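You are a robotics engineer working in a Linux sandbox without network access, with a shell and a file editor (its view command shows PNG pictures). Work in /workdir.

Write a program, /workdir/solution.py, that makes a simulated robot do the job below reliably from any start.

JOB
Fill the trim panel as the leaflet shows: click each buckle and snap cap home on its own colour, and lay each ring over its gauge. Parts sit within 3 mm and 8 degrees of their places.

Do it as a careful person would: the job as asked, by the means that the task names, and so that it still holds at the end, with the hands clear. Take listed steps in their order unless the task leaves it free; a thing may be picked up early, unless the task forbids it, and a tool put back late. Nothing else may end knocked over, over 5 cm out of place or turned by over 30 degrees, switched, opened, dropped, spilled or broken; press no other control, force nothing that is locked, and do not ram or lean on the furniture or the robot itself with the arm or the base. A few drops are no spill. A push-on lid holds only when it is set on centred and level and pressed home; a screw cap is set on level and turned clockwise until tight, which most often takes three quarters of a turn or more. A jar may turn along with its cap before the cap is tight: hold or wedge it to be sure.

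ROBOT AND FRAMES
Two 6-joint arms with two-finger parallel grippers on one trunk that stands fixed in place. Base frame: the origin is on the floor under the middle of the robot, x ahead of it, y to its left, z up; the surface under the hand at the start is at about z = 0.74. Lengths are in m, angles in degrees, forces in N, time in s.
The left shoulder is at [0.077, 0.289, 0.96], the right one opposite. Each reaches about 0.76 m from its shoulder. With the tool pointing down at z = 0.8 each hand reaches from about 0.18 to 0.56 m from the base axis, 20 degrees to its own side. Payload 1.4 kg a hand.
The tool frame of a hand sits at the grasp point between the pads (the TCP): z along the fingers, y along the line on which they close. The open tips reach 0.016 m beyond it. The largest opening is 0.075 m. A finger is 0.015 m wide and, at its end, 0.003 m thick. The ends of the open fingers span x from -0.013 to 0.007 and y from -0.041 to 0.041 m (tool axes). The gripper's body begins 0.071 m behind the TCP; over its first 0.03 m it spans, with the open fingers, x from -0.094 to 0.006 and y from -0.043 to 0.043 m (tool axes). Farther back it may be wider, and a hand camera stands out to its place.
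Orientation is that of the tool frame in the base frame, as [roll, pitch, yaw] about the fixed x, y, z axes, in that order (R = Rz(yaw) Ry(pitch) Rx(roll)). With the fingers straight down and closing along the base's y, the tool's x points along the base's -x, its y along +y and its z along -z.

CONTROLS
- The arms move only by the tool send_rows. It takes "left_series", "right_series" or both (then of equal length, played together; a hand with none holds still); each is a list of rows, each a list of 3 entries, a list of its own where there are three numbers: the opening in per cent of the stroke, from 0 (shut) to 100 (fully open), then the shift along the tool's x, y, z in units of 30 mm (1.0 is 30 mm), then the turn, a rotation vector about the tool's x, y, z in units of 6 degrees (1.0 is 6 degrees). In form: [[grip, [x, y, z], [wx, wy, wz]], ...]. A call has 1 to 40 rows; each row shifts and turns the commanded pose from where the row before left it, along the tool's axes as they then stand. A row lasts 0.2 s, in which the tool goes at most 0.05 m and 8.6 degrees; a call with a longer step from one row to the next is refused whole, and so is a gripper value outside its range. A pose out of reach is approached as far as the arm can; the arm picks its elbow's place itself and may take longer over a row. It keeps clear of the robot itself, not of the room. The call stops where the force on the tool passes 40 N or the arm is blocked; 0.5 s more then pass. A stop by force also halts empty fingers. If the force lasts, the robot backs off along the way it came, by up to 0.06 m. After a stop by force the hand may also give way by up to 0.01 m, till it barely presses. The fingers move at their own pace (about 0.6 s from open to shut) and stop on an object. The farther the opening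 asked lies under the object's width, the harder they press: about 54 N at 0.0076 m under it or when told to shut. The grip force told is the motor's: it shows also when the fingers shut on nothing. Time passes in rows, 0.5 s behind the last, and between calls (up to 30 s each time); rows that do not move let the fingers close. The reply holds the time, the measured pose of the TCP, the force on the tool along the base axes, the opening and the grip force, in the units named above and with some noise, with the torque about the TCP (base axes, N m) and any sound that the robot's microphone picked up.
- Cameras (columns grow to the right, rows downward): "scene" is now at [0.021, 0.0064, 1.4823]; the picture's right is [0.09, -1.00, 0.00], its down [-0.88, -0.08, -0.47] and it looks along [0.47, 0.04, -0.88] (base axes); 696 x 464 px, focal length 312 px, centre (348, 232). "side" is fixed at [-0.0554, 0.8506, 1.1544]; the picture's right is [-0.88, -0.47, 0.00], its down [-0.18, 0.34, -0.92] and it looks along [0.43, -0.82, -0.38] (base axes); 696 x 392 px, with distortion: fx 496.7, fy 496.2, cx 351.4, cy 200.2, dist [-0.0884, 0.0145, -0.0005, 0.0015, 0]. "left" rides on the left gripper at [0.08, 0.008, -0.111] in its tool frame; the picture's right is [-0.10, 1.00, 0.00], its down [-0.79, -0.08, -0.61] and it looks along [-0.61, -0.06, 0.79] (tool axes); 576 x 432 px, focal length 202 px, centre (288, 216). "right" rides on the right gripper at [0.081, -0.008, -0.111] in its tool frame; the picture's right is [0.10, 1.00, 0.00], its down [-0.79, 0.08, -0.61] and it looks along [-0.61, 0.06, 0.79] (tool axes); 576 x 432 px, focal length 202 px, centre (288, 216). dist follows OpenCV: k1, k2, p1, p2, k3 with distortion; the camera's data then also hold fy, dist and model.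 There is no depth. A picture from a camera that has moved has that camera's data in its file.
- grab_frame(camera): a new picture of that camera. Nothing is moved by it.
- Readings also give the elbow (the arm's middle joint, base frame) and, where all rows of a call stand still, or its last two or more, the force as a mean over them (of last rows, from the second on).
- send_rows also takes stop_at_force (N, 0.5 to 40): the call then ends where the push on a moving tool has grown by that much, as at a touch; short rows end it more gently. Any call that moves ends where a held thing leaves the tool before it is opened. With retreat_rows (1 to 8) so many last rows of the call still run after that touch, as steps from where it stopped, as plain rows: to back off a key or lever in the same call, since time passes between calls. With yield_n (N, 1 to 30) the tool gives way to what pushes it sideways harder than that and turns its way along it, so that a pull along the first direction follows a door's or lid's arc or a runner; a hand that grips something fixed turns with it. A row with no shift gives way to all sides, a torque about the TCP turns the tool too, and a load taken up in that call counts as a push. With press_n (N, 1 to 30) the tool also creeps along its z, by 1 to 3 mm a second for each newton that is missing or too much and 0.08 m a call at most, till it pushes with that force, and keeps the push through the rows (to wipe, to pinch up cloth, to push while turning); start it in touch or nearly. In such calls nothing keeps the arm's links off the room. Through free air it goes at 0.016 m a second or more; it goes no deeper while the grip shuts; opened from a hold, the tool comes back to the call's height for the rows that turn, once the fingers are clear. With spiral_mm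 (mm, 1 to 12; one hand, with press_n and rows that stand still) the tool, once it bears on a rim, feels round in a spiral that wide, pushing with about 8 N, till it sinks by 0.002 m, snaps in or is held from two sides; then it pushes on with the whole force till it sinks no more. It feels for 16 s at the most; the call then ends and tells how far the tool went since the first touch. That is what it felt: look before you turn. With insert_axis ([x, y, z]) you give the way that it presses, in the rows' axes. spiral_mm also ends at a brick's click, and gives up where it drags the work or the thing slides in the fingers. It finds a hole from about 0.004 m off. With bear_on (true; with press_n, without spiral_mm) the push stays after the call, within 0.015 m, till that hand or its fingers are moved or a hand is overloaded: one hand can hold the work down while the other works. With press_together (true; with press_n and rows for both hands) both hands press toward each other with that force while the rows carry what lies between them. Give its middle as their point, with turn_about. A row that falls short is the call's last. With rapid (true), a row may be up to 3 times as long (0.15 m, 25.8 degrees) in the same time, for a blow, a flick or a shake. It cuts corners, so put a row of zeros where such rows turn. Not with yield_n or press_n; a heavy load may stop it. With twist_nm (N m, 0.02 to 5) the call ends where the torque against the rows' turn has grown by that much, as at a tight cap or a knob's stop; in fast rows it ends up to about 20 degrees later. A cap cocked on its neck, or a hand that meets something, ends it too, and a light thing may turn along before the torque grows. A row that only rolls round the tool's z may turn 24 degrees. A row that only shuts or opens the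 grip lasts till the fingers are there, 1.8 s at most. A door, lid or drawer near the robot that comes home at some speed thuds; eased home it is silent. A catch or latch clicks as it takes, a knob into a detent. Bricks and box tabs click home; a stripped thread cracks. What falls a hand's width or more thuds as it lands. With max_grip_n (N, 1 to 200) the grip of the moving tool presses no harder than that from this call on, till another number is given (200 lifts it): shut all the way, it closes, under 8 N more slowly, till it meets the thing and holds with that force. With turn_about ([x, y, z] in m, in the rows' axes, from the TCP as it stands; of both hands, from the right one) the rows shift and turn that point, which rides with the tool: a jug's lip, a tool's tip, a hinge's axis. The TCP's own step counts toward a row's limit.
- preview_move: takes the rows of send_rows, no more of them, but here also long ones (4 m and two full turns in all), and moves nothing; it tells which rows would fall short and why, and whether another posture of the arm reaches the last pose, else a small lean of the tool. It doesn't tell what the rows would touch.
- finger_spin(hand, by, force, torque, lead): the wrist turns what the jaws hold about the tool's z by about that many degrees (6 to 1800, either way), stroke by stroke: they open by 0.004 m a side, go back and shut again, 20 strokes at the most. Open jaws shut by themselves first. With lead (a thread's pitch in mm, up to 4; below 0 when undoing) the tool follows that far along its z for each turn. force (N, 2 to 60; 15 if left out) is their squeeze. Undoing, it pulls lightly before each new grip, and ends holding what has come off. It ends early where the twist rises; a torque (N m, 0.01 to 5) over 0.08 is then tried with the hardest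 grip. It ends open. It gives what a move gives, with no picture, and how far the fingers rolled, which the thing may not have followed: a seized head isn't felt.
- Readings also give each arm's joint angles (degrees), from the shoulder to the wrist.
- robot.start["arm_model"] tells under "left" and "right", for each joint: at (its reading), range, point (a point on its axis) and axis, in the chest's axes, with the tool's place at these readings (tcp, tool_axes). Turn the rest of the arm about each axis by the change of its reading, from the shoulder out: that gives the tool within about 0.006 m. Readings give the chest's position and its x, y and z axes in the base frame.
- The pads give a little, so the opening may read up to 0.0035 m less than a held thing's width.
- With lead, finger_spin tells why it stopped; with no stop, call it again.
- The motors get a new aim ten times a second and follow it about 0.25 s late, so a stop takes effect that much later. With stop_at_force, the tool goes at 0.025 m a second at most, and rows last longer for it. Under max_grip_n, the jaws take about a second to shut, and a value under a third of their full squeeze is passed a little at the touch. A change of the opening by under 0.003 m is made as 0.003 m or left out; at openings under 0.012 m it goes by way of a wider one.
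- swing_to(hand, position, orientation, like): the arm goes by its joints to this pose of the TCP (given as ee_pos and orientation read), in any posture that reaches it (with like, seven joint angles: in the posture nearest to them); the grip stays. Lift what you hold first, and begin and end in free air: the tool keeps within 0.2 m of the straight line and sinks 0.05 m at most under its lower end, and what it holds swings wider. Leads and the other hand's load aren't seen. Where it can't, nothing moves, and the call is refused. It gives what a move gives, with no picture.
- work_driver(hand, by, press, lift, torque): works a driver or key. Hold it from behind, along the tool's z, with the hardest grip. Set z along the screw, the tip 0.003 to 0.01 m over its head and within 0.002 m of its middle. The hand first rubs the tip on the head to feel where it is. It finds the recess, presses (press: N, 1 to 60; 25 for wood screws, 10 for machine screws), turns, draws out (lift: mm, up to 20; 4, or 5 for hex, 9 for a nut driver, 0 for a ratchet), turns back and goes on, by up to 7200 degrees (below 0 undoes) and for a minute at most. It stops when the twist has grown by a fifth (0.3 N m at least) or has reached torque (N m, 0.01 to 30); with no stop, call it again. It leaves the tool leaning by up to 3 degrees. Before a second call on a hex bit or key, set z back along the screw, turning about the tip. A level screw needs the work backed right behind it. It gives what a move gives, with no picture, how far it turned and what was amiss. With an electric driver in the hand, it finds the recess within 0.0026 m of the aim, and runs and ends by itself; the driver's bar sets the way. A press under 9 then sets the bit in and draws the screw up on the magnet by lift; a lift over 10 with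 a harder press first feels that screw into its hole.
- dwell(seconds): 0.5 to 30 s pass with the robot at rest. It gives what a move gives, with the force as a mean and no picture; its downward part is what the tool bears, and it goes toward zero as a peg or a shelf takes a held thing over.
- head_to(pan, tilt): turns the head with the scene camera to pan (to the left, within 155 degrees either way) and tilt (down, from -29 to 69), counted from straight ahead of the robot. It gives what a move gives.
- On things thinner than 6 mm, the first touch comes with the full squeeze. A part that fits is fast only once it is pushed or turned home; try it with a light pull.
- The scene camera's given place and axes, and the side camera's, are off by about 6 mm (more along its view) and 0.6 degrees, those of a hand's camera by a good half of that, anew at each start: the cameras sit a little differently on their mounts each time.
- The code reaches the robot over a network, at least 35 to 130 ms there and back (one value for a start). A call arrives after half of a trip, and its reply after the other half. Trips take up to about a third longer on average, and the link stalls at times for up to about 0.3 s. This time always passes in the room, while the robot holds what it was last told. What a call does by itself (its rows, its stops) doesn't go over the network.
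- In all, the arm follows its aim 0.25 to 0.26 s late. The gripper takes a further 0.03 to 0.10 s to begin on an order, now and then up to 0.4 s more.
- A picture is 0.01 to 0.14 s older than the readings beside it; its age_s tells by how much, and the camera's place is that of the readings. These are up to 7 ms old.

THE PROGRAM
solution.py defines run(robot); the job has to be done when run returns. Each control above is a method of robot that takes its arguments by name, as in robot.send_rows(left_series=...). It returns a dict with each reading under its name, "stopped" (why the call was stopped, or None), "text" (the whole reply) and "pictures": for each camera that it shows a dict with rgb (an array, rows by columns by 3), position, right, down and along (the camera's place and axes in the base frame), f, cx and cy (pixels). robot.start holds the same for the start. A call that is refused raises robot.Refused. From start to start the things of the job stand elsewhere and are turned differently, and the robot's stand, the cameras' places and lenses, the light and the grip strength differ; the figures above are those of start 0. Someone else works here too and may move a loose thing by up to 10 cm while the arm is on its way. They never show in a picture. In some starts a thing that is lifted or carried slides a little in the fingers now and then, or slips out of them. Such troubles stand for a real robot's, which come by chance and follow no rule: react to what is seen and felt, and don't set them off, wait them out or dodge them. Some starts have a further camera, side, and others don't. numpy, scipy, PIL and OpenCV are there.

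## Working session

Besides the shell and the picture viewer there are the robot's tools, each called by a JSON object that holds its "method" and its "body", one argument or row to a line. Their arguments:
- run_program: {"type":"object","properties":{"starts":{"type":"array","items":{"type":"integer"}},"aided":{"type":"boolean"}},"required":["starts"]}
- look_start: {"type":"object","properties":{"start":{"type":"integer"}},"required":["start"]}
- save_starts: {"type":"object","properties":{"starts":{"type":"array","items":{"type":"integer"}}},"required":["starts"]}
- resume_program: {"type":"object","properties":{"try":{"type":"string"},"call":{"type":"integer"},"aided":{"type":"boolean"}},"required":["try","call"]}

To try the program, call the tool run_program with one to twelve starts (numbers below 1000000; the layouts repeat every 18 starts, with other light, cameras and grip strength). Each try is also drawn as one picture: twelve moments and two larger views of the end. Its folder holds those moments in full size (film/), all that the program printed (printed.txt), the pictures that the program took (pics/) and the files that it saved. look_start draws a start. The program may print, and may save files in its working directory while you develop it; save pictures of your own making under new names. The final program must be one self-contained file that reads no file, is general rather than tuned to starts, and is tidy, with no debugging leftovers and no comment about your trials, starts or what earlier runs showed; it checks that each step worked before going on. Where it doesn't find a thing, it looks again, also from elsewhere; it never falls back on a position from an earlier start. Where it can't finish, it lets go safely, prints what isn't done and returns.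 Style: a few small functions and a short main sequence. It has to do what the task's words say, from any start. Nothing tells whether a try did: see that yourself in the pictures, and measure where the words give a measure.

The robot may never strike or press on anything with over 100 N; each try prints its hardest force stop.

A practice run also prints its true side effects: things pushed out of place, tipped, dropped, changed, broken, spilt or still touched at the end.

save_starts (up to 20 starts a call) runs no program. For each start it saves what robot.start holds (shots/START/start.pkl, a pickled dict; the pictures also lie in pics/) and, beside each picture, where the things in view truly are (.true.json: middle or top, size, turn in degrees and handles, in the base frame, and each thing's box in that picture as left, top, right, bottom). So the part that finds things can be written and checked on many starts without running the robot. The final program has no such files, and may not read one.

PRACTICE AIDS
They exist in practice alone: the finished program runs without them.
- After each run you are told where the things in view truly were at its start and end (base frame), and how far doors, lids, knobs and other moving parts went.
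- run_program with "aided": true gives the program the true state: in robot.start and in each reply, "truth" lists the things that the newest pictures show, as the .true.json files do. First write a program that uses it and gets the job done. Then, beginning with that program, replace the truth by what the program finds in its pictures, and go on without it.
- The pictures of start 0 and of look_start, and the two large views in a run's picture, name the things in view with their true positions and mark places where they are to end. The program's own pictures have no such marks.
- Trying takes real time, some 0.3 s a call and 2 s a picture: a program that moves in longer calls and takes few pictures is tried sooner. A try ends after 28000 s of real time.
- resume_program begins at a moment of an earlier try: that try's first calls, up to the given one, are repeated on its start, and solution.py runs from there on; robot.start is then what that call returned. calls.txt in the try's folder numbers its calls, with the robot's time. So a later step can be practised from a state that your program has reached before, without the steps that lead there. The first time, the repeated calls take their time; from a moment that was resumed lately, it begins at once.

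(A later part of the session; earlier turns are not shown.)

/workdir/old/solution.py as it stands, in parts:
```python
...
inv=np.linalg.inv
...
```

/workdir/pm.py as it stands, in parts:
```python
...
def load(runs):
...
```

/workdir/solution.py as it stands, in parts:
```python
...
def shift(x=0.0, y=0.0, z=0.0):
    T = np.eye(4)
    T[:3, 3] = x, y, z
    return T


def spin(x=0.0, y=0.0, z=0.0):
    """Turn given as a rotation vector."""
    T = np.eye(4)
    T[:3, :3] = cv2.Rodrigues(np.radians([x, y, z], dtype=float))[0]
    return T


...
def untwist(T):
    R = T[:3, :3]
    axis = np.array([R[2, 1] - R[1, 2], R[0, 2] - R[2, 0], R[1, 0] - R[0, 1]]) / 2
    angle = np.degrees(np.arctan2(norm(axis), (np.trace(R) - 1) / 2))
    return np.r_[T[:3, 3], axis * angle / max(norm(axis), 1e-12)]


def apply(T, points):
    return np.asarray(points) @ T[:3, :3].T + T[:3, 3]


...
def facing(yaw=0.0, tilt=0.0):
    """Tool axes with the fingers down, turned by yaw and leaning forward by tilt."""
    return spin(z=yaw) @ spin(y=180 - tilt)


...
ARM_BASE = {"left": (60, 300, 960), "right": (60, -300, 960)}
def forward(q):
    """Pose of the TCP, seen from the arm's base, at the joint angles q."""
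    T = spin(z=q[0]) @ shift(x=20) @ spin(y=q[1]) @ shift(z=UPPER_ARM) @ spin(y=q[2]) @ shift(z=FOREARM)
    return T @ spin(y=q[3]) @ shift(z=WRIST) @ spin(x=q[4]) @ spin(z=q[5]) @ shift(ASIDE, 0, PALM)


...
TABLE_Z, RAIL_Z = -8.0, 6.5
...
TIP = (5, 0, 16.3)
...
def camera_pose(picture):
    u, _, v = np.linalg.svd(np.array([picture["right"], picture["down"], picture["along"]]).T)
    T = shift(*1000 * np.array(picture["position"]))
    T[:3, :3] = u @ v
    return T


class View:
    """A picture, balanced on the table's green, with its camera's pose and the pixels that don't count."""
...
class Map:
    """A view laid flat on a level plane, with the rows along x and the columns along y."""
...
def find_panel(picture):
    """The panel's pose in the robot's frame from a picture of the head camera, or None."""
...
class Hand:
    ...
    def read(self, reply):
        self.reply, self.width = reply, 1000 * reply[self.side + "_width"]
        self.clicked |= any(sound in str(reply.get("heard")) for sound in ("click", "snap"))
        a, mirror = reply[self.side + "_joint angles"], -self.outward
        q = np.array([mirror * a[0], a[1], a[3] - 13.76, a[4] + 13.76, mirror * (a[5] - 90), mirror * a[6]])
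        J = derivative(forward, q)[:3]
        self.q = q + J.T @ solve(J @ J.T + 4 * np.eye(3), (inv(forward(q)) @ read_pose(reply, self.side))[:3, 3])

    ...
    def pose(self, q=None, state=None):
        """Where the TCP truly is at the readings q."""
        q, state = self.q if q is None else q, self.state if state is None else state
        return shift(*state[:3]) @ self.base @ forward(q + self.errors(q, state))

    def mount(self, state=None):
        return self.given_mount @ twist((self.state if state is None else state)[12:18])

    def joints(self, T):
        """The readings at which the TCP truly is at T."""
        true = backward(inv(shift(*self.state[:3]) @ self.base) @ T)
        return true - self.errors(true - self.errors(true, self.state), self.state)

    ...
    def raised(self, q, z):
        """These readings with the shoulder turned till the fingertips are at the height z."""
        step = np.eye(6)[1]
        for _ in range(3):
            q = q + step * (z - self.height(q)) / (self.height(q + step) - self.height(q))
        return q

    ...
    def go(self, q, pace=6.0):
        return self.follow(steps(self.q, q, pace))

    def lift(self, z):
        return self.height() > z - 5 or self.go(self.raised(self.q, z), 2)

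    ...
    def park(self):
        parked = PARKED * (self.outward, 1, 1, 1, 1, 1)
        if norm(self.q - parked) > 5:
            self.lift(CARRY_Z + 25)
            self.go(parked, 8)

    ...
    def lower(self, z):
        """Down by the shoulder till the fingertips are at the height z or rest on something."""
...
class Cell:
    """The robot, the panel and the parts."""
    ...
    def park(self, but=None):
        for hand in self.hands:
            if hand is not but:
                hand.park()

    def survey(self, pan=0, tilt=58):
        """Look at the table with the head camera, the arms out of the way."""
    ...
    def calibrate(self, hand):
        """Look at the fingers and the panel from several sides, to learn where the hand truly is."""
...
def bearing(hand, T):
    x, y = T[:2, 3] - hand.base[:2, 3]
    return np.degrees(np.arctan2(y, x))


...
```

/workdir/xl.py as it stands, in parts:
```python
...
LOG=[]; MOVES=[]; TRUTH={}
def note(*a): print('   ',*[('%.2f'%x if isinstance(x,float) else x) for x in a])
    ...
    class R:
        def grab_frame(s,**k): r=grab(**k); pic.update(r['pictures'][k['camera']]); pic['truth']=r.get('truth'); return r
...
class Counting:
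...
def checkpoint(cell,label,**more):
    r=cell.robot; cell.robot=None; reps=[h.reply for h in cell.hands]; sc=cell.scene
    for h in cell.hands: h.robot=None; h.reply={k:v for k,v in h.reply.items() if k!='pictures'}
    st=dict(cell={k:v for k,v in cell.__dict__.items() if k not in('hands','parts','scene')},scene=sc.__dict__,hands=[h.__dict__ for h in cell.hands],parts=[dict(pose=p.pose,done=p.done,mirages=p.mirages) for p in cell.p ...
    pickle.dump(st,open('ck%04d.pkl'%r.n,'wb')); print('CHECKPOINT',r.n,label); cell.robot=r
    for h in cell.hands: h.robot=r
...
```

```bash
cd /workdir; cat src/d_hand.py src/e_cell.py src/f_skills.py
```

```text
# ---------------------------------------------------------------- moving

STIFFNESS = np.array([80, 80, 80, 12, 10, 10]) * 1000 * np.pi / 180
PARKED = np.array([62.0, 0, 105, 75, 0, 0])
WRIST_JOINTS = np.array([0, 0, 0, 1, 1, 1])
CARRY_Z = 45


def weight_moments(q):
    """Roughly what the arm's weight asks of the shoulder, the elbow and the wrist, in N m."""
    upper, fore, _ = np.sin(np.radians(np.cumsum(q[1:4])))
    hand = apply(forward(q * (0, 1, 1, 1, 1, 1)), (-30, 0, -110))[0] - 20 - UPPER_ARM * upper - FOREARM * fore
    return np.cumsum([0.0088 * hand, 4.95 * fore, 8.0 * upper])[::-1]


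def lead(q, way):
    """How far the command must run ahead of the joints to move them this way against their friction."""
    band = np.array([0.4, 0.1 + 0.15 * abs(weight_moments(q)[0]), 0.85, 0.55, 0.55, 0.5])
    return (0, -0.05, -0.3, 0, 0, 0) + band * np.sign(way) * (abs(way) > 0.05)


class Hand:
    """One arm. It learns from its camera how its true pose differs from the readings, and works in the panel's frame.
    The state holds the base's place (3), joint offsets (6), sag (3), the camera's mount (6) and passing errors (6)."""

    def __init__(self, robot, side):
        self.robot, self.side, self.outward = robot, side, 1 if side == "left" else -1
        self.opening, self.held, self.play, self.clicked = 75, None, np.zeros(6), False
        self.read(robot.start)
        self.aim, self.base = self.q.copy(), shift(*ARM_BASE[side])
        self.given_mount = inv(self.base @ read_pose(robot.start, side)) @ camera_pose(robot.start["pictures"][side])
        self.state = np.r_[np.zeros(9), 0.04, 0.17, 0.55, np.zeros(12)]
        self.cov = doubt(10, 10, 2, 1.5, 1, 1.2, 2.5, 2.5, 2.5, .05, .1, .4, 2.5, 2.5, 4, .35, .35, .35, *[0.1] * 6)

    def read(self, reply):
        self.reply, self.width = reply, 1000 * reply[self.side + "_width"]
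        self.clicked |= any(sound in str(reply.get("heard")) for sound in ("click", "snap"))
        a, mirror = reply[self.side + "_joint angles"], -self.outward
        q = np.array([mirror * a[0], a[1], a[3] - 13.76, a[4] + 13.76, mirror * (a[5] - 90), mirror * a[6]])
        J = derivative(forward, q)[:3]
        self.q = q + J.T @ solve(J @ J.T + 4 * np.eye(3), (inv(forward(q)) @ read_pose(reply, self.side))[:3, 3])

    def errors(self, q, state):
        return state[3:9] + state[18:] + self.play + np.r_[0, state[9:12] * weight_moments(q), 0, 0]

    def pose(self, q=None, state=None):
        """Where the TCP truly is at the readings q."""
        q, state = self.q if q is None else q, self.state if state is None else state
        return shift(*state[:3]) @ self.base @ forward(q + self.errors(q, state))

    def mount(self, state=None):
        return self.given_mount @ twist((self.state if state is None else state)[12:18])

    def joints(self, T):
        """The readings at which the TCP truly is at T."""
        true = backward(inv(shift(*self.state[:3]) @ self.base) @ T)
        return true - self.errors(true - self.errors(true, self.state), self.state)

    def height(self, q=None):
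        return apply(self.pose(q), TIP)[2]

    def raised(self, q, z):
        """These readings with the shoulder turned till the fingertips are at the height z."""
        step = np.eye(6)[1]
        for _ in range(3):
            q = q + step * (z - self.height(q)) / (self.height(q + step) - self.height(q))
        return q

    def send(self, aims, rest=1, **options):
        """Command these joint angles in turn."""
        poses = [forward(q) for q in [self.aim, *aims, *[aims[-1]] * rest]]
        rows, before = rows_along(poses, self.opening / 0.75), self.q
        for i in range(0, len(rows), 40):
            self.read(self.robot.send_rows(**{self.side + "_series": rows[i:i + 40]}, **options))
            if self.reply["stopped"]:
                break
        self.aim = self.q.copy() if self.reply["stopped"] else np.array(aims[-1])
        self.play = np.clip(self.play - (self.q - before) * (abs(self.q - before) > 0.08), -0.1, 0.1)
        keep = np.r_[np.ones(18), np.full(6, np.exp(-norm(self.q - before) / 30))]
        self.state, self.cov = self.state * keep, self.cov * np.outer(keep, keep) + np.diag(1 - keep ** 2) * 0.1 ** 2
        return not self.reply["stopped"]

    def follow(self, path, rest=1):
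        return self.send([q + lead(q, q - before) for before, q in zip([self.q, *path], path)], rest)

    def go(self, q, pace=6.0):
        return self.follow(steps(self.q, q, pace))

    def lift(self, z):
        return self.height() > z - 5 or self.go(self.raised(self.q, z), 2)

    def travel(self, q, z):
        """Up, across to the readings q at a safe height, and down till the fingertips are at the height z."""
        clear = max(CARRY_Z, z + 12)
        if self.lift(CARRY_Z):
            line = steps(self.q, self.raised(q, clear), 5)
            heights = np.linspace(self.height(), clear, len(line) + 1)[1:]
            return self.follow(list(map(self.raised, line, heights))) and self.go(self.raised(q, z), 2)

    def park(self):
        parked = PARKED * (self.outward, 1, 1, 1, 1, 1)
        if norm(self.q - parked) > 5:
            self.lift(CARRY_Z + 25)
            self.go(parked, 8)

    def grip(self, opening):
        self.opening = opening
        return self.send([self.aim], 2)

    def landing(self, frame, goal):
        """The readings that bring this frame of the tool onto the goal by the shoulder and the wrist alone."""
        q, joints, ways = self.q.copy(), [1, 3, 4, 5], [0, 1, 2, 5]
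        for _ in range(3):
            J = derivative(lambda x: self.pose(x) @ frame, q)
            q[joints] += solve(J[np.ix_(ways, joints)], untwist(inv(self.pose(q) @ frame) @ goal)[ways])
        return q

    def relax(self):
        """Aim at where the joints are, so that their friction holds them there."""
        return self.send([self.q + lead(self.q, np.zeros(6))])

    def steer(self, frame, goal, tolerance):
        """Turn the wrist so that the shoulder alone can lower the frame onto the goal. Its joints stick, so it is
        jogged by short pulses. Tells whether it was there already."""
        for count in range(9):
            way = (self.landing(frame, goal) - self.q) * WRIST_JOINTS
            way *= abs(way) * (0, 0, 0, 4.4, 3.1, 0.6) > tolerance
            if not way.any():
                break
            rest = np.where(WRIST_JOINTS, self.q, self.aim) if count else self.q + lead(self.q, np.zeros(6))
            self.send([rest + np.sign(way) * (1.1 + 0.05 * count) + np.clip(2.6 * way, -3.3, 3.3), rest + way])
        return count == 0

    def lower(self, z):
        """Down by the shoulder till the fingertips are at the height z or rest on something."""
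        for _ in range(6):
            before = self.height()
            if before < z + 0.6:
                break
            step = self.raised(self.q, z + 0.3 * max(0, before - z - 3)) - self.q
            aim = self.q + step + lead(self.q, step)
            aim[1] = max(aim[1], self.aim[1] + 0.15)
            if not self.send([aim]) or aim[1] - self.q[1] > lead(self.q, step)[1] + 0.6:
                break

    def give(self, q, force):
        """How far the soft joints give when the fingertips push with this force."""
        J = derivative(lambda x: self.pose(x) @ shift(*TIP), q)[:3]
        return np.degrees(J.T @ self.pose(q)[:3, :3].T @ force) / STIFFNESS

    def push(self, force):
        give = self.give(self.q, force)
        return self.send([self.q + give + lead(self.q, give * (abs(give) > 0.3))], 2)

    def slide(self, T, force):
        """Move the tool straight to the pose T, pushing with this force."""
        start = self.pose()
        path = [self.joints(between(start, T, share)) for share in np.linspace(0, 1, int(norm((T - start)[:3, 3]) / 4) + 2)]
        return self.send([q + self.give(q, force) + lead(q, (path[-1] - path[0]) / 4) for q in path])

    def look(self):
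        picture = self.robot.grab_frame(camera=self.side)["pictures"][self.side]
        q = backward(inv(shift(*ARM_BASE[self.side])) @ camera_pose(picture) @ inv(self.given_mount))
        view = View(picture, self.pose(q) @ self.mount())
        view.q = q
        return view

    def cover(self, view):
        """Leave the gripper out of a view."""
        for line in finger_lines(self.width):
            view.hide(apply(inv(self.mount()), line), 3)
        view.hidden[280:, 130:460] = 1
        return view

    def learn(self, view, model, placed, slack, search=True):
        """Lay the model, expected at placed(state) before the camera but for the doubt slack, on the picture's edges,
        and correct the state by it. Gives the model's pose before the camera and the share of edges that agree."""
        J = derivative(placed, self.state)
        pose, told, share = align(view, model, placed(self.state), J @ self.cov @ J.T + slack, search)
        if share > 0.55:
            state = self.state
            for _ in range(3):
                J = derivative(placed, state)
                cov = J @ self.cov @ J.T + slack
                state = self.state + self.cov @ J.T @ solve(cov + 1e-6 * np.eye(6), untwist(
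                    inv(placed(state)) @ pose) + J @ (state - self.state))
            gain = self.cov @ J.T @ solve(np.eye(6) + told @ cov, told)
            self.state, self.cov = state, self.cov - gain @ J @ self.cov
            view.pose = self.pose(view.q) @ self.mount()
        return pose, share

    def sight(self, view, model, T, slack):
        """Find a model that is expected at T in the panel's frame. Gives its pose and the share of edges that agree."""
        pose, share = self.learn(view, model, lambda state: inv(self.pose(view.q, state) @ self.mount(state)) @ T, slack)
        return view.pose @ pose, share


def steps(start, end, pace):
    count = int(max(abs((end - start) * (1.5, 1.5, 1, 0.7, 0.7, 0.7))) / pace) + 1
    return list(np.linspace(start, end, count + 1)[1:])


# ---------------------------------------------------------------- the work place

EXACT = doubt(0.1, 0.1, 0.1, 0.02, 0.02, 0.02)
TOO_HARD = 100


class Cell:
    """The robot, the panel and the parts."""

    def __init__(self, robot):
        self.robot, self.hands = robot, [Hand(robot, "left"), Hand(robot, "right")]
        self.parts = [*map(Tongue, SOCKETS), *map(Cap, STUDS), *map(Ring, GAUGES)]
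        self.panel = self.scene = None

    def park(self, but=None):
        for hand in self.hands:
            if hand is not but:
                hand.park()

    def survey(self, pan=0, tilt=58):
        """Look at the table with the head camera, the arms out of the way."""
        self.park()
        self.robot.head_to(pan=pan, tilt=tilt)
        picture = self.robot.grab_frame(camera="scene")["pictures"]["scene"]
        panel = find_panel(picture)
        if panel is not None:
            self.panel, self.scene = panel, View(picture, inv(panel) @ camera_pose(picture))
        return panel is not None

    def calibrate(self, hand):
        """Look at the fingers and the panel from several sides, to learn where the hand truly is."""
        hand.base = inv(shift(*self.panel[:2, 3], 740 - TABLE_Z) @ spin(z=heading(self.panel))) @ hand.base
        for x, y, z, turn, tilt in ((-60, 60, 130, 0, 15), (-100, 0, 75, 20, 8), (20, 130, 70, -20, 38), (-120, 140, 60, 10, 0)):
            place = shift(x, y * hand.outward, z)
            poses = [place @ facing(bearing(hand, place) + turn * hand.outward, t) for t in range(tilt, 46, 3)]
            hand.go(hand.joints(min(poses, key=lambda T: strain(hand, T))))
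            view = hand.look()
            hand.learn(view, finger_model(hand.width), lambda state: inv(hand.mount(state)), EXACT)
            hand.sight(hand.cover(view), PANEL, np.eye(4), EXACT)
        hand.park()

    def look(self, hand, part):
        """A view from the hand, placed by the panel where that shows. The parts in place are left out of it."""
        view = hand.cover(hand.look())
        for other in self.parts:
            if other.done and other is not part:
                view.hide(apply(inv(view.pose) @ other.goal, other.hull), 1)
        hidden = view.hidden.copy()
        if hand.held is not None or part.pose is not None:
            pose = hand.pose() @ hand.held if hand.held is not None else part.pose
            view.hide(apply(inv(view.pose) @ pose, part.hull), 4)
        hand.sight(view, PANEL, np.eye(4), EXACT)
        view.hidden = hidden
        return view

    def candidates(self, view, part, region, step):
        """Poses at which the part may be in this view, the likeliest first."""
        avoid = [(*other.goal[:2, 3], 12) for other in self.parts if other.done] + part.mirages
        found = [(score, shift(z=z) @ T) for z in part.levels
                 for score, T in Map(view, region, z + part.top, step).matches(part, avoid)]
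        return sorted((f for f in found if f[0] > 0.15), key=lambda f: -f[0])


def heading(T):
    return np.degrees(np.arctan2(T[1, 0], T[0, 0]))


def bearing(hand, T):
    x, y = T[:2, 3] - hand.base[:2, 3]
    return np.degrees(np.arctan2(y, x))


def strain(hand, T):
    """How hard it is for the arm to hold the tool at T and to keep clear of the leaflet behind the panel."""
    q = backward(inv(hand.base) @ T)
    beyond = max(20 - q[2], q[3] - 92, abs(q[4]) - 65, abs(q[5]) - 100)
    leaflet = np.clip(apply(T, (-94, 0, -71))[0] - 125, 0, 70)
    return (max(0, 55 - q[2]) / 12) ** 2 + (q[4] / 30) ** 2 + (q[5] / 70) ** 2 + (leaflet / 15) ** 2 + (
        beyond > 0) * (TOO_HARD + 3 * beyond)


def ways_to_hold(hand, part, T):
    """For each of the part's grasps, the least strain of holding it at T, and T turned so as to give that."""
    alike = [T @ spin(z=turn) for turn in part.turns]
    alike = sorted(alike, key=lambda P: -np.cos(np.radians(heading(P) - bearing(hand, P))))[:2]
    return [min(((strain(hand, P @ grasp) + (tilt / 30) ** 2, P) for P in alike), key=lambda way: way[0])
            for grasp, tilt in part.grasps]


def easiest_move(hands, part, start, end):
    """The least strain of bringing the part from start to end, with the hand, the grasp and the two poses for it."""
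    return min(((a + b, hand, grasp, A, B) for hand in hands for (grasp, _), (a, A), (b, B) in zip(
        part.grasps, ways_to_hold(hand, part, start), ways_to_hold(hand, part, end))), key=lambda move: move[0])


# ---------------------------------------------------------------- skills

TABLE = (-280, 260, -640, 640)


def loosely(part, mm, degrees):
    """The doubt about a part that lies on a known level."""
    return doubt(mm, mm, 0.5, 0.3, 0.3, degrees if len(part.turns) < 5 else 0.01)


def recognise(cell, hand, part):
    """Look for the part round its last place with the hand's camera. Gives its pose, or None."""
    view, (x, y) = cell.look(hand, part), part.pose[:2, 3]
    best = (0.95, None, None)
    for score, T in cell.candidates(view, part, (x - 150, x + 150, y - 150, y + 150), 1.5)[:3]:
        pose, _, share = align(view, part.model, inv(view.pose) @ T, loosely(part, 4, 6) + doubt(0, 0, 2, 0, 0, 0), True)
        if share > 0.6 and score + share > best[0]:
            best = (score + share, view.pose @ pose, T[2, 3])
    if best[1] is not None:
        return hand.sight(view, part.model, level(best[1], best[2]), loosely(part, 3, 3))[0]


def level(T, z):
    return shift(*T[:2, 3], z) @ spin(z=heading(T))


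def pick(cell, hand, part, grasp):
    """Take the part, which has just been seen. Tells whether it is in the hand."""
    z, width = min(part.levels, key=lambda z: abs(z - part.pose[2, 3])), part.width(grasp)
    hand.opening = width + 15
    if not hand.travel(hand.joints(part.pose @ grasp), z + 2 * part.top + 5):
        return False
    for _ in range(3):
        pose, share = hand.sight(cell.look(hand, part), part.model, level(part.pose, z), loosely(part, 3, 3))
        if share < 0.6:
            return False
        part.pose = pose
        if hand.steer(inv(grasp), part.pose, 1.0):
            break
    hand.lower(part.pose[2, 3] + part.tip)
    hand.steer(inv(grasp), part.pose, 1.0)
    hand.grip(0)
    note('shut', untwist(inv(part.pose) @ hand.pose() @ inv(grasp)), hand.height(), hand.width)
    astray = untwist(grasp @ inv(hand.pose()) @ part.pose)
    hand.held = inv(grasp) @ twist(astray * (1, 0, 1, 0, 1, 0))
    return abs(hand.width - width + 1.5) < 3.5


def hover(cell, hand, part, goal, z, tolerance):
    """Carry the part to z above the goal and line it up. Tells whether it is still in the hand."""
    if not hand.travel(hand.joints(goal @ inv(hand.held)), goal[2, 3] + part.tip + z):
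        return False
    taken = hand.held
    for _ in range(5):
        view = cell.look(hand, part)
        pose, _, share = align(view, part.model, inv(hand.mount()) @ taken, doubt(2.5, 0.7, 0.7, 0.5, 2, 2), True)
        hand.held = hand.mount() @ pose
        note('held', share, untwist(inv(goal) @ hand.pose(hand.raised(hand.q, hand.height(hand.landing(hand.held, goal)))) @ hand.held))
        if hand.steer(hand.held, goal, tolerance):
            break
    return True


def let_go(hand, part):
    hand.opening = hand.width + 14
    hand.send([hand.q + lead(hand.q, np.zeros(6))], 2)
    part.pose, hand.held = hand.pose() @ hand.held, None
```

```bash
cd /workdir; cat xl.py xf.py x6.py
```

```text
import pickle,time
np.set_printoptions(precision=2,suppress=True,linewidth=200)
LOG=[]; MOVES=[]; TRUTH={}
def note(*a): print('   ',*[('%.2f'%x if isinstance(x,float) else x) for x in a])
_look=Hand.look; _send=Hand.send; _learn=Hand.learn
TC='blue red white green black yellow'.split(); CC='yellow green red black blue'.split()
def look(self,tag=None):
    pic={}
    grab=self.robot.grab_frame
    class R:
        def grab_frame(s,**k): r=grab(**k); pic.update(r['pictures'][k['camera']]); pic['truth']=r.get('truth'); return r
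    robot=self.robot; self.robot=R(); v=_look(self); self.robot=robot
    LOG.append(dict(pic=pic,side=self.side,q=v.q,pose=v.pose,mount=self.mount(),width=self.width,tag=tag,state=self.state,cov=self.cov,base=self.base,given=self.given_mount,aim=self.aim,qr=self.q,held=self.held,play=self.play,fits=[]))
    v.log=LOG[-1]; return v
def send(self,aims,*a,**k):
    q0=self.q; r=_send(self,aims,*a,**k); MOVES.append(dict(side=self.side,aim=np.array(aims[-1]),q0=q0,q=self.q,n=len(aims),reply={k:v for k,v in self.reply.items() if k not in('pictures','truth')},pose=self.pose(),nlog=len(LOG)))
    if not r: note('STOPPED',self.reply['stopped'])
    return r
def learn(self,view,model,*a,**k):
    b=self.pose(); pose,share=_learn(self,view,model,*a,**k); view.log['fits'].append((model is PANEL,pose,share,untwist(inv(b)@self.pose()))); view.log['pose']=view.pose; return pose,share
Hand.look=look; Hand.send=send; Hand.learn=learn
def force(h): return np.array(h.reply.get(h.side+'_mean force',h.reply[h.side+'_wrist_force']))
def extra(h): return {k:v for k,v in h.reply.items() if not k.startswith(('left','right','chest','head','time_s','text','pictures','truth')) and v}
class Counting:
    def __init__(s,robot): s.r=robot; s.start=robot.start; s.Refused=robot.Refused; s.n=0
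    def __getattr__(s,k):
        f=getattr(s.r,k)
        def call(**a): s.n+=1; return f(**a)
        return call
import copy,os
def checkpoint(cell,label,**more):
    r=cell.robot; cell.robot=None; reps=[h.reply for h in cell.hands]; sc=cell.scene
    for h in cell.hands: h.robot=None; h.reply={k:v for k,v in h.reply.items() if k!='pictures'}
    st=dict(cell={k:v for k,v in cell.__dict__.items() if k not in('hands','parts','scene')},scene=sc.__dict__,hands=[h.__dict__ for h in cell.hands],parts=[dict(pose=p.pose,done=p.done,mirages=p.mirages) for p in cell.parts],more=more)
    pickle.dump(st,open('ck%04d.pkl'%r.n,'wb')); print('CHECKPOINT',r.n,label); cell.robot=r
    for h in cell.hands: h.robot=r
def restore(robot,run,n):
    st=pickle.load(open('/workdir/runs/%s/ck%04d.pkl'%(run,n),'rb')); cell=Cell.__new__(Cell); cell.__dict__.update(st['cell']); cell.robot=robot; robot.n=n
    cell.scene=View.__new__(View); cell.scene.__dict__.update(st['scene']); cell.hands=[Hand.__new__(Hand) for _ in 'lr']
    for h,d in zip(cell.hands,st['hands']): h.__dict__.update(d); h.robot=robot
    cell.parts=[*map(Tongue, SOCKETS), *map(Cap, STUDS), *map(Ring, GAUGES)]
    for p,d in zip(cell.parts,st['parts']): p.__dict__.update(d)
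    return cell,st['more']
def fetch(cell,part,goal=None):
    for _ in range(3):
        part.pose=cell.candidates(cell.scene,part,TABLE,2)[0][1]
        c,hand,grasp,A,B=easiest_move(cell.hands,part,part.pose,part.goal); print(part.name,hand.side,'cost %.1f'%c,'tilt %.0f'%np.degrees(np.arccos(-grasp[2,2])),'pic',len(LOG))
        cell.park(hand); hand.opening=60
        hand.travel(hand.joints(A@grasp),55); part.pose=recognise(cell,hand,part)
        if part.pose is not None:
            c,hand,grasp,part.pose,B=easiest_move([hand],part,part.pose,part.goal)
            ok=pick(cell,hand,part,grasp); note('picked',ok,hand.width)
            if ok: return hand,B
        hand.held=None; hand.grip(50); cell.survey()
    return None,None
def tru(hand,cell,part,look=True):
    if look: cell.look(hand,part)
    P=cell.panel@(hand.pose()@hand.held if hand.held is not None else part.pose)
    ts=[t for t in LOG[-1]['pic']['truth'] if part.name.split()[1][:3] in t['name']]
    if not ts: return 'none'
    t=min(ts,key=lambda x:norm(1000*np.array(x['centre'])[:2]-P[:2,3])); return 'pic %d'%(len(LOG)-1),t['centre'],t['yaw'],t['tilt']
def shove(hand,q,force):
    T=hand.pose(q); J=derivative(lambda x: hand.pose(x)@shift(*TIP),q)[:3]
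    give=np.degrees(J.T@T[:3,:3].T@force)/STIFFNESS
    return q+give+lead(q,np.where(abs(give)>0.3,give,0))
def centre(h,label):
    q=h.q.copy(); d=np.array([2,-2,-2,-4,4,4.]); L=[]
    for k in (2,1,0,1,2,1,0): h.send(steps(h.aim,q+d*k*1.5,1.5)); L.append(h.aim-h.q)
    print(label,h.side,np.mean([L[1],L[5],L[3],L[3]],0),np.mean([L[2],L[4],L[6],L[4]],0))
def sync(h,q):
    T=shift(*ARM_BASE[h.side])@forward(q); R=T[:3,:3]
    rpy=np.degrees([np.arctan2(R[2,1],R[2,2]),-np.arcsin(R[2,0]),np.arctan2(R[1,0],R[0,0])])
    h.read(h.robot.swing_to(hand=h.side,position=(T[:3,3]/1000).tolist(),orientation=rpy.tolist())); h.aim=q.copy(); print('swung',h.q-q,h.reply['text'][:150])
def run(robot):
    robot=Counting(robot); cell=Cell(robot); cell.survey()
    try:
        for h in cell.hands: centre(h,'start'); sync(h,h.q+(2,0,0,0,0,0)); centre(h,'synced')
        for h in cell.hands: cell.calibrate(h)
        for part in [cell.parts[i] for i in (0,)]:
            hand,B=fetch(cell,part)
            hand.clicked=False; rel=lambda: untwist(inv(B)@hand.pose()@hand.held)
            start=B@shift(x=-33)
            hover(cell,hand,part,start,6,0.6); hand.lower(hand.height(hand.landing(hand.held,start)))
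            note('down',rel(),force(hand),tru(hand,cell,part)); hand.steer(hand.held,start,0.6); note('down',rel(),force(hand))
            for x in (-14,2):
                hand.slide(B@shift(x=x)@inv(hand.held),(0.5,0,-1.5)); note(x,rel(),force(hand),extra(hand),tru(hand,cell,part))
            checkpoint(cell,'in socket',B=B)
            q=hand.q.copy()
            for f in [9,13,17,21,25]:
                give=hand.give(q,(f,0,-2)); t=hand.reply['time_s']
                ok=hand.send([q+give,q+give,q+give*3/f],1)
                note('f',f,rel(),force(hand),extra(hand),hand.reply['time_s']-t)
                if not ok or hand.clicked: break
            note(tru(hand,cell,part))
            hand.relax(); let_go(hand,part); hand.lift(30); note(tru(hand,cell,part)); part.done=True
        cell.park()
        for h in cell.hands: centre(h,'after'); sync(h,h.q+(2,0,0,0,0,0)); centre(h,'synced')
    finally: pickle.dump((cell.panel,LOG,MOVES),open('log.pkl','wb'))
```

View /workdir/start0/pics/000_scene.png

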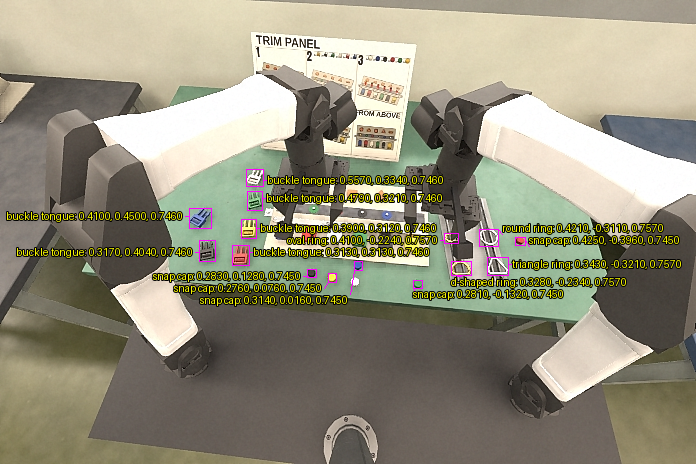

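```bash
cd /workdir; cat sc.py sc2.py; cat vl.py vm.py; ls runs; ls runs/014_start0 shots/0 2>/dev/null; ls runs | tail -30
```

```text
from solution import *
import glob
TC='blue red white green black yellow'.split(); CC='yellow green red black blue'.split()
def names(truth):
    n=dict(tongue=0,cap=0); out={}
    for t in truth:
        kind=t['name'].split()[-1]
        if kind=='ring': out[t['name'].split()[0].replace('d-shaped','D')+' ring']=t
        else: out[(TC if kind=='tongue' else CC)[n[kind]]+' '+kind]=t; n[kind]+=1
    return out
def scenes():
    for f in sorted(glob.glob('runs/014_*/scene.pkl')+glob.glob('runs/012_*/log.pkl')):
        g=pickle.load(open(f,'rb')); g=g[0] if isinstance(g,tuple) else g
        yield f.split('/')[1],g
if __name__=='__main__':
  ims=[]
  for n,g in scenes():
    pic=g['pictures']['scene']; P,sh=find_panel(pic); v=View(pic,inv(P)@camera_pose(pic))
    m=Map(v,(-260,260,-520,560),5,1.7); im=sample(v.image,v.pixels(apply(inv(v.pose),m.points)))[::-1,::-1,::-1]
    ims.append(np.clip(im,0,255).astype(np.uint8)); print(n,untwist(P),round(sh,2),v.gain)
  cv2.imwrite('v/a.png',np.vstack([np.hstack(ims[i:i+3]) for i in range(0,12,3)]))
from sc import *
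parts=[Tongue(c) for c in SOCKETS]+[Cap(c) for c in STUDS]+[Ring(s) for s in GAUGES]
for n,g in scenes():
    pic=g['pictures']['scene']; t=time.time(); P,sh=find_panel(pic); v=View(pic,inv(P)@camera_pose(pic)); T=names(g['truth']); out=[]
    P0=shift(P[0,3],P[1,3],743)
    maps={}
    for p in parts:
        z=p.levels[0]+p.top
        if z not in maps: maps[z]=Map(v,(-260,260,-620,620),z,2)
        avoid=[(*SOCKETS.get(p.paint,(0,0))+np.array((20,0)),30),(*STUDS.get(p.paint,(0,0)),15)]
        t0=T.get(p.name.replace('buckle','tongue'))
        if isinstance(p,Cap): avoid.append((*apply(inv(P0),1000*np.array(T[p.paint+' tongue']['centre']))[:2],35))
        (s1,A),(s2,B)=maps[z].matches(p,avoid)
        e=0 if t0 is None else norm(apply(inv(P0),1000*np.array(t0['centre']))[:2]-A[:2,3])
        dy=0 if t0 is None or len(p.turns)>4 else (np.degrees(np.arctan2(A[1,0],A[0,0]))-t0['yaw']-90+180/len(p.turns))%(360/len(p.turns))-180/len(p.turns)
        out.append('%s%s %d/%d%s'%(p.name[:3],p.name.split()[1][0],100*s1,100*s2,' !!e%d y%d'%(e,dy) if e>22 or abs(dy)>12 else ''))
    print(n[4:],'%.1fs'%(time.time()-t),round(sh,2),' '.join(out))
from solution import *
import sys,os
def tile(l,s=int(os.environ.get("S",2)),w=int(os.environ.get("W",80)),h=int(os.environ.get("H",70)),cy=215):
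    im=l['pic']['rgb'][cy-h:cy+h,288-w:288+w,::-1]; return cv2.resize(im,None,fx=s,fy=s,interpolation=cv2.INTER_CUBIC)
if __name__=='__main__':
    P,L,M=pickle.load(open('runs/%s/log.pkl'%sys.argv[1],'rb'))
    idx=eval(sys.argv[2]); ims=[]
    for i in idx:
        if i>=len(L): break
        l=L[i]; t=tile(l); cv2.putText(t,str(i),(4,18),0,.6,(255,255,0),2); ims.append(t)
        if len(sys.argv)>3: print(i,l['side'][0],[('P' if p else 'o',round(s,2),d[:3].round(1)) for p,_,s,d in l['fits']])
    n=min(5,len(ims)); ims+=[ims[0]*0]*(-len(ims)%n); cv2.imwrite('v/a.png',np.vstack([np.hstack(ims[i:i+n]) for i in range(0,len(ims),n)]))
from solution import *
import sys
P,L,M=pickle.load(open('runs/%s/log.pkl'%sys.argv[1],'rb')); a,b=int(sys.argv[2]),int(sys.argv[3])
f=lambda v:' '.join('%6.2f'%x for x in v)
for m in M:
    if a<=m['nlog']<=b: print(m['nlog'],'n%-2d'%m['n'],'dq',f(m['q']-m['q0']),'| lag',f(m['aim']-m['q']),'| tip',' '.join('%.1f'%x for x in apply(m['pose'],TIP)),'w%.0f'%(1000*m['reply'][m['side']+'_width']))
print(m['q'])
002_start1
003_start0
004_start0
005_start13
006_start0
007_start0
008_start0
008_start1
009_start0
010_start0
011_start0
012_start0
012_start15
012_start6
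013_start0
014_start1
014_start13
014_start14
014_start16
014_start2
014_start25
014_start29
014_start5
014_start8
014_start9
015_start0
016_start0
017_start0
018_start0
018_start1
019_start0
020_start0
021_start0
022_start0
023_start0
shots/0:
pics
start.pkl
007_start0
008_start0
008_start1
009_start0
010_start0
011_start0
012_start0
012_start15
012_start6
013_start0
014_start1
014_start13
014_start14
014_start16
014_start2
014_start25
014_start29
014_start5
014_start8
014_start9
015_start0
016_start0
017_start0
018_start0
018_start1
019_start0
020_start0
021_start0
022_start0
023_start0
```

```bash
cd /workdir; cat src/*.py xl.py > solution.py; cat > sc.py <<'E'
from solution import *
import glob
TC='blue red white green black yellow'.split(); CC='yellow green red black blue'.split()
def names(truth):
    n=dict(tongue=0,cap=0); out={}
    for t in truth:
        kind=t['name'].split()[-1]
        if kind=='ring': out[t['name'].split()[0].replace('d-shaped','D')+' ring']=t
        else: out[(TC if kind=='tongue' else CC)[n[kind]]+' '+kind]=t; n[kind]+=1
    return out
def scenes():
    for f in sorted(glob.glob('runs/014_*/scene.pkl')+glob.glob('runs/012_*/log.pkl')):
        g=pickle.load(open(f,'rb')); g=g[0] if isinstance(g,tuple) else g
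        yield f.split('/')[1],g
if __name__=='__main__':
  ims=[]
  for n,g in scenes():
    pic=g['pictures']['scene']; P=find_panel(pic); v=View(pic,inv(P)@camera_pose(pic))
    m=Map(v,(-260,300,-540,560),-3,1.7); im=m.image[::-1,::-1,::-1]
    im=np.clip(im,0,255).astype(np.uint8).copy(); cv2.putText(im,n[4:],(4,18),0,.6,(255,0,0),2)
    ims.append(im); print(n,untwist(P))
  cv2.imwrite('v/a.png',np.vstack([np.hstack(ims[i:i+3]) for i in range(0,12,3)]))
E
python sc.py
```

```text
012_start0 [444.78  42.8  761.65  -0.07  -0.41  -0.36]
012_start15 [589.31  41.42 740.31  -0.25   0.13  -0.66]
012_start6 [582.78 -49.31 748.08  -0.3    0.32   0.1 ]
014_start1 [ 544.33 -108.92  737.78   -0.      0.23   -0.61]
014_start13 [597.77 -60.5  755.7   -0.25  -0.39  -0.2 ]
014_start14 [490.1   53.11 745.93  -0.57   0.05   0.03]
014_start16 [550.07 109.18 745.24   0.63   0.02  -0.  ]
014_start2 [446.16 -41.57 732.74   0.42   0.29   0.06]
014_start25 [499.13  49.01 747.33   0.11  -0.06  -0.6 ]
014_start29 [497.48 -59.77 738.83   0.     0.06  -0.72]
014_start5 [539.07 -47.38 739.37   0.31   0.33  -0.3 ]
014_start8 [606.01 -33.67 755.07   0.33  -0.53   0.57]
014_start9 [597.43 -95.02 742.66   0.15   0.04  -0.04]
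```

View /workdir/v/a.png

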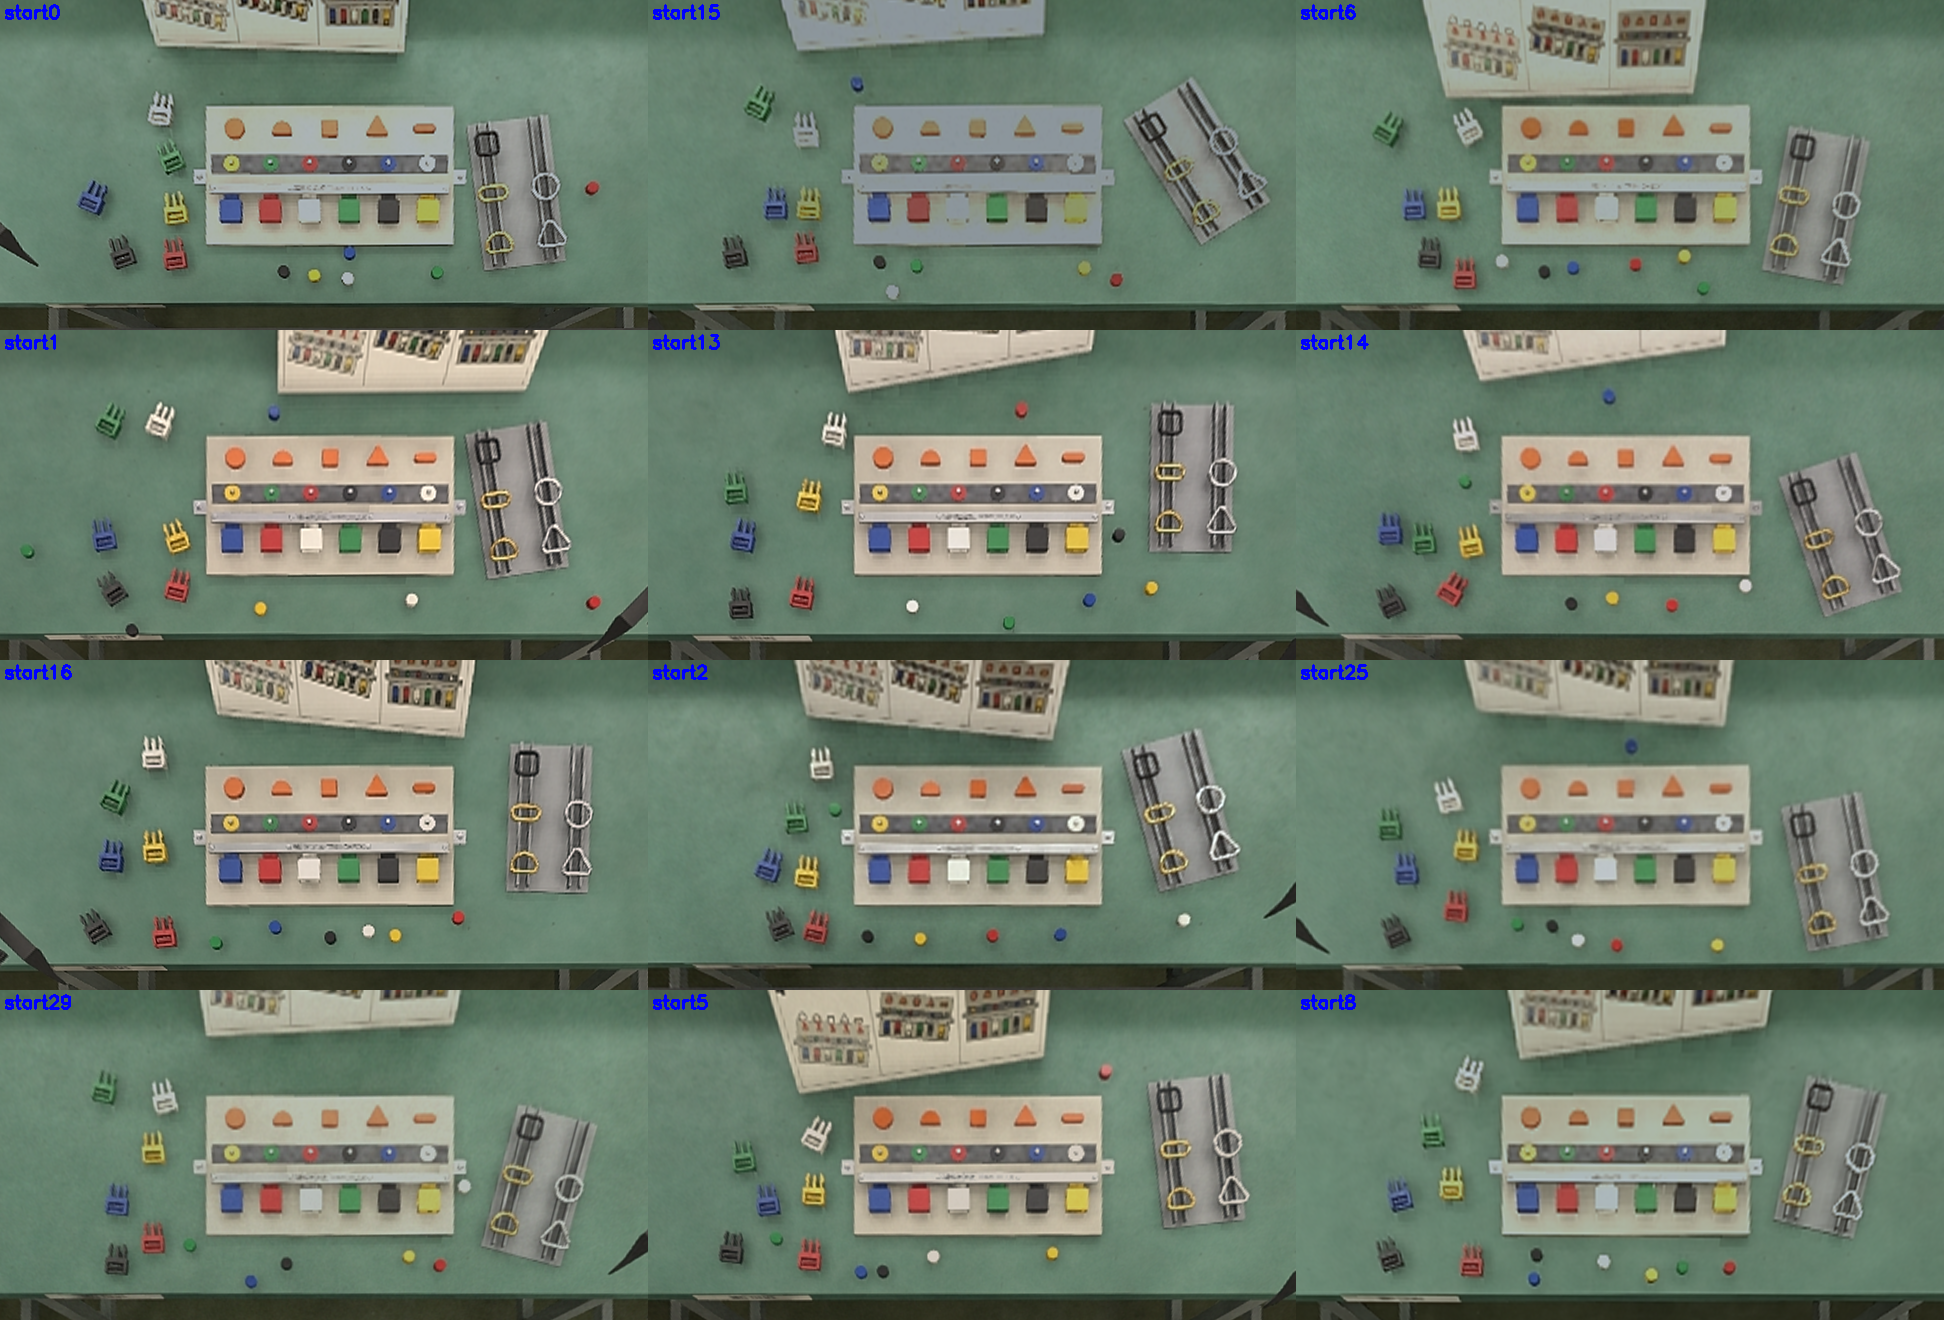

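```bash
cd /workdir; python - <<'E'
import pickle
s=pickle.load(open('shots/0/start.pkl','rb'))
print(s['arm_model']['left']['range'], s['arm_model']['left']['at'])
print([k for k in s])
E
cat > x8.py <<'E'
def sync(h,q):
    T=shift(*ARM_BASE[h.side])@forward(q); R=T[:3,:3]
    rpy=np.degrees([np.arctan2(R[2,1],R[2,2]),-np.arcsin(R[2,0]),np.arctan2(R[1,0],R[0,0])])
    h.read(h.robot.swing_to(hand=h.side,position=(T[:3,3]/1000).tolist(),orientation=rpy.tolist(),like=h.reply[h.side+'_joint angles'])); h.aim=q.copy(); print('swung',h.q-q)
def run(robot):
    robot=Counting(robot); cell=Cell(robot); cell.survey()
    try:
        h=cell.hands[1]; cell.calibrate(h); h.opening=30
        checkpoint(cell,'calibrated')
        for tilt,roll in ((40,0),(46,0),(50,0),(54,0),(58,0),(55,90),(62,90),(68,90),(62,-90),(68,-90)):
            P=shift(190,-520,TABLE_Z); T=P@facing(bearing(h,P),tilt)@spin(z=roll)@shift(*-np.array(TIP))
            if roll: h.opening=0
            h.lift(70); h.go(h.raised(h.joints(T),70)); sync(h,h.q); h.go(h.raised(h.joints(T),30),2); h.lower(-14)
            Q=h.pose(); note('tilt',tilt,roll,'true tilt %.1f'%np.degrees(np.arccos(-Q[2,2])),'tip',apply(Q,TIP),'cam',(Q@h.mount())[:3,3],h.q,h.aim-h.q)
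            if roll or tilt>50: robot.head_to(pan=-35,tilt=50); robot.grab_frame(camera='scene')
        h.park()
    finally: pickle.dump((cell.panel,LOG,MOVES),open('log.pkl','wb'))
E
cat src/*.py xl.py xf.py x8.py > solution.py
```

```text
[[-148.0, 173.0], [-88.0, 118.0], [0.0, 0.0], [2.0, 175.0], [-88.0, 88.0], [2.0, 178.0], [-118.0, 118.0]] [32.09, 17.16, 0.0, 89.56, 73.07, 89.23, 31.36]
['stopped', 'text', 'time_s', 'left_ee_pos', 'left_orientation', 'left_wrist_force', 'left_wrist_torque', 'left_width', 'left_gripper_force', 'left_joint angles', 'left_elbow', 'right_ee_pos', 'right_orientation', 'right_wrist_force', 'right_wrist_torque', 'right_width', 'right_gripper_force', 'right_joint angles', 'right_elbow', 'chest position', 'chest axes', 'head pan, tilt', 'pictures', 'arm_model']
```

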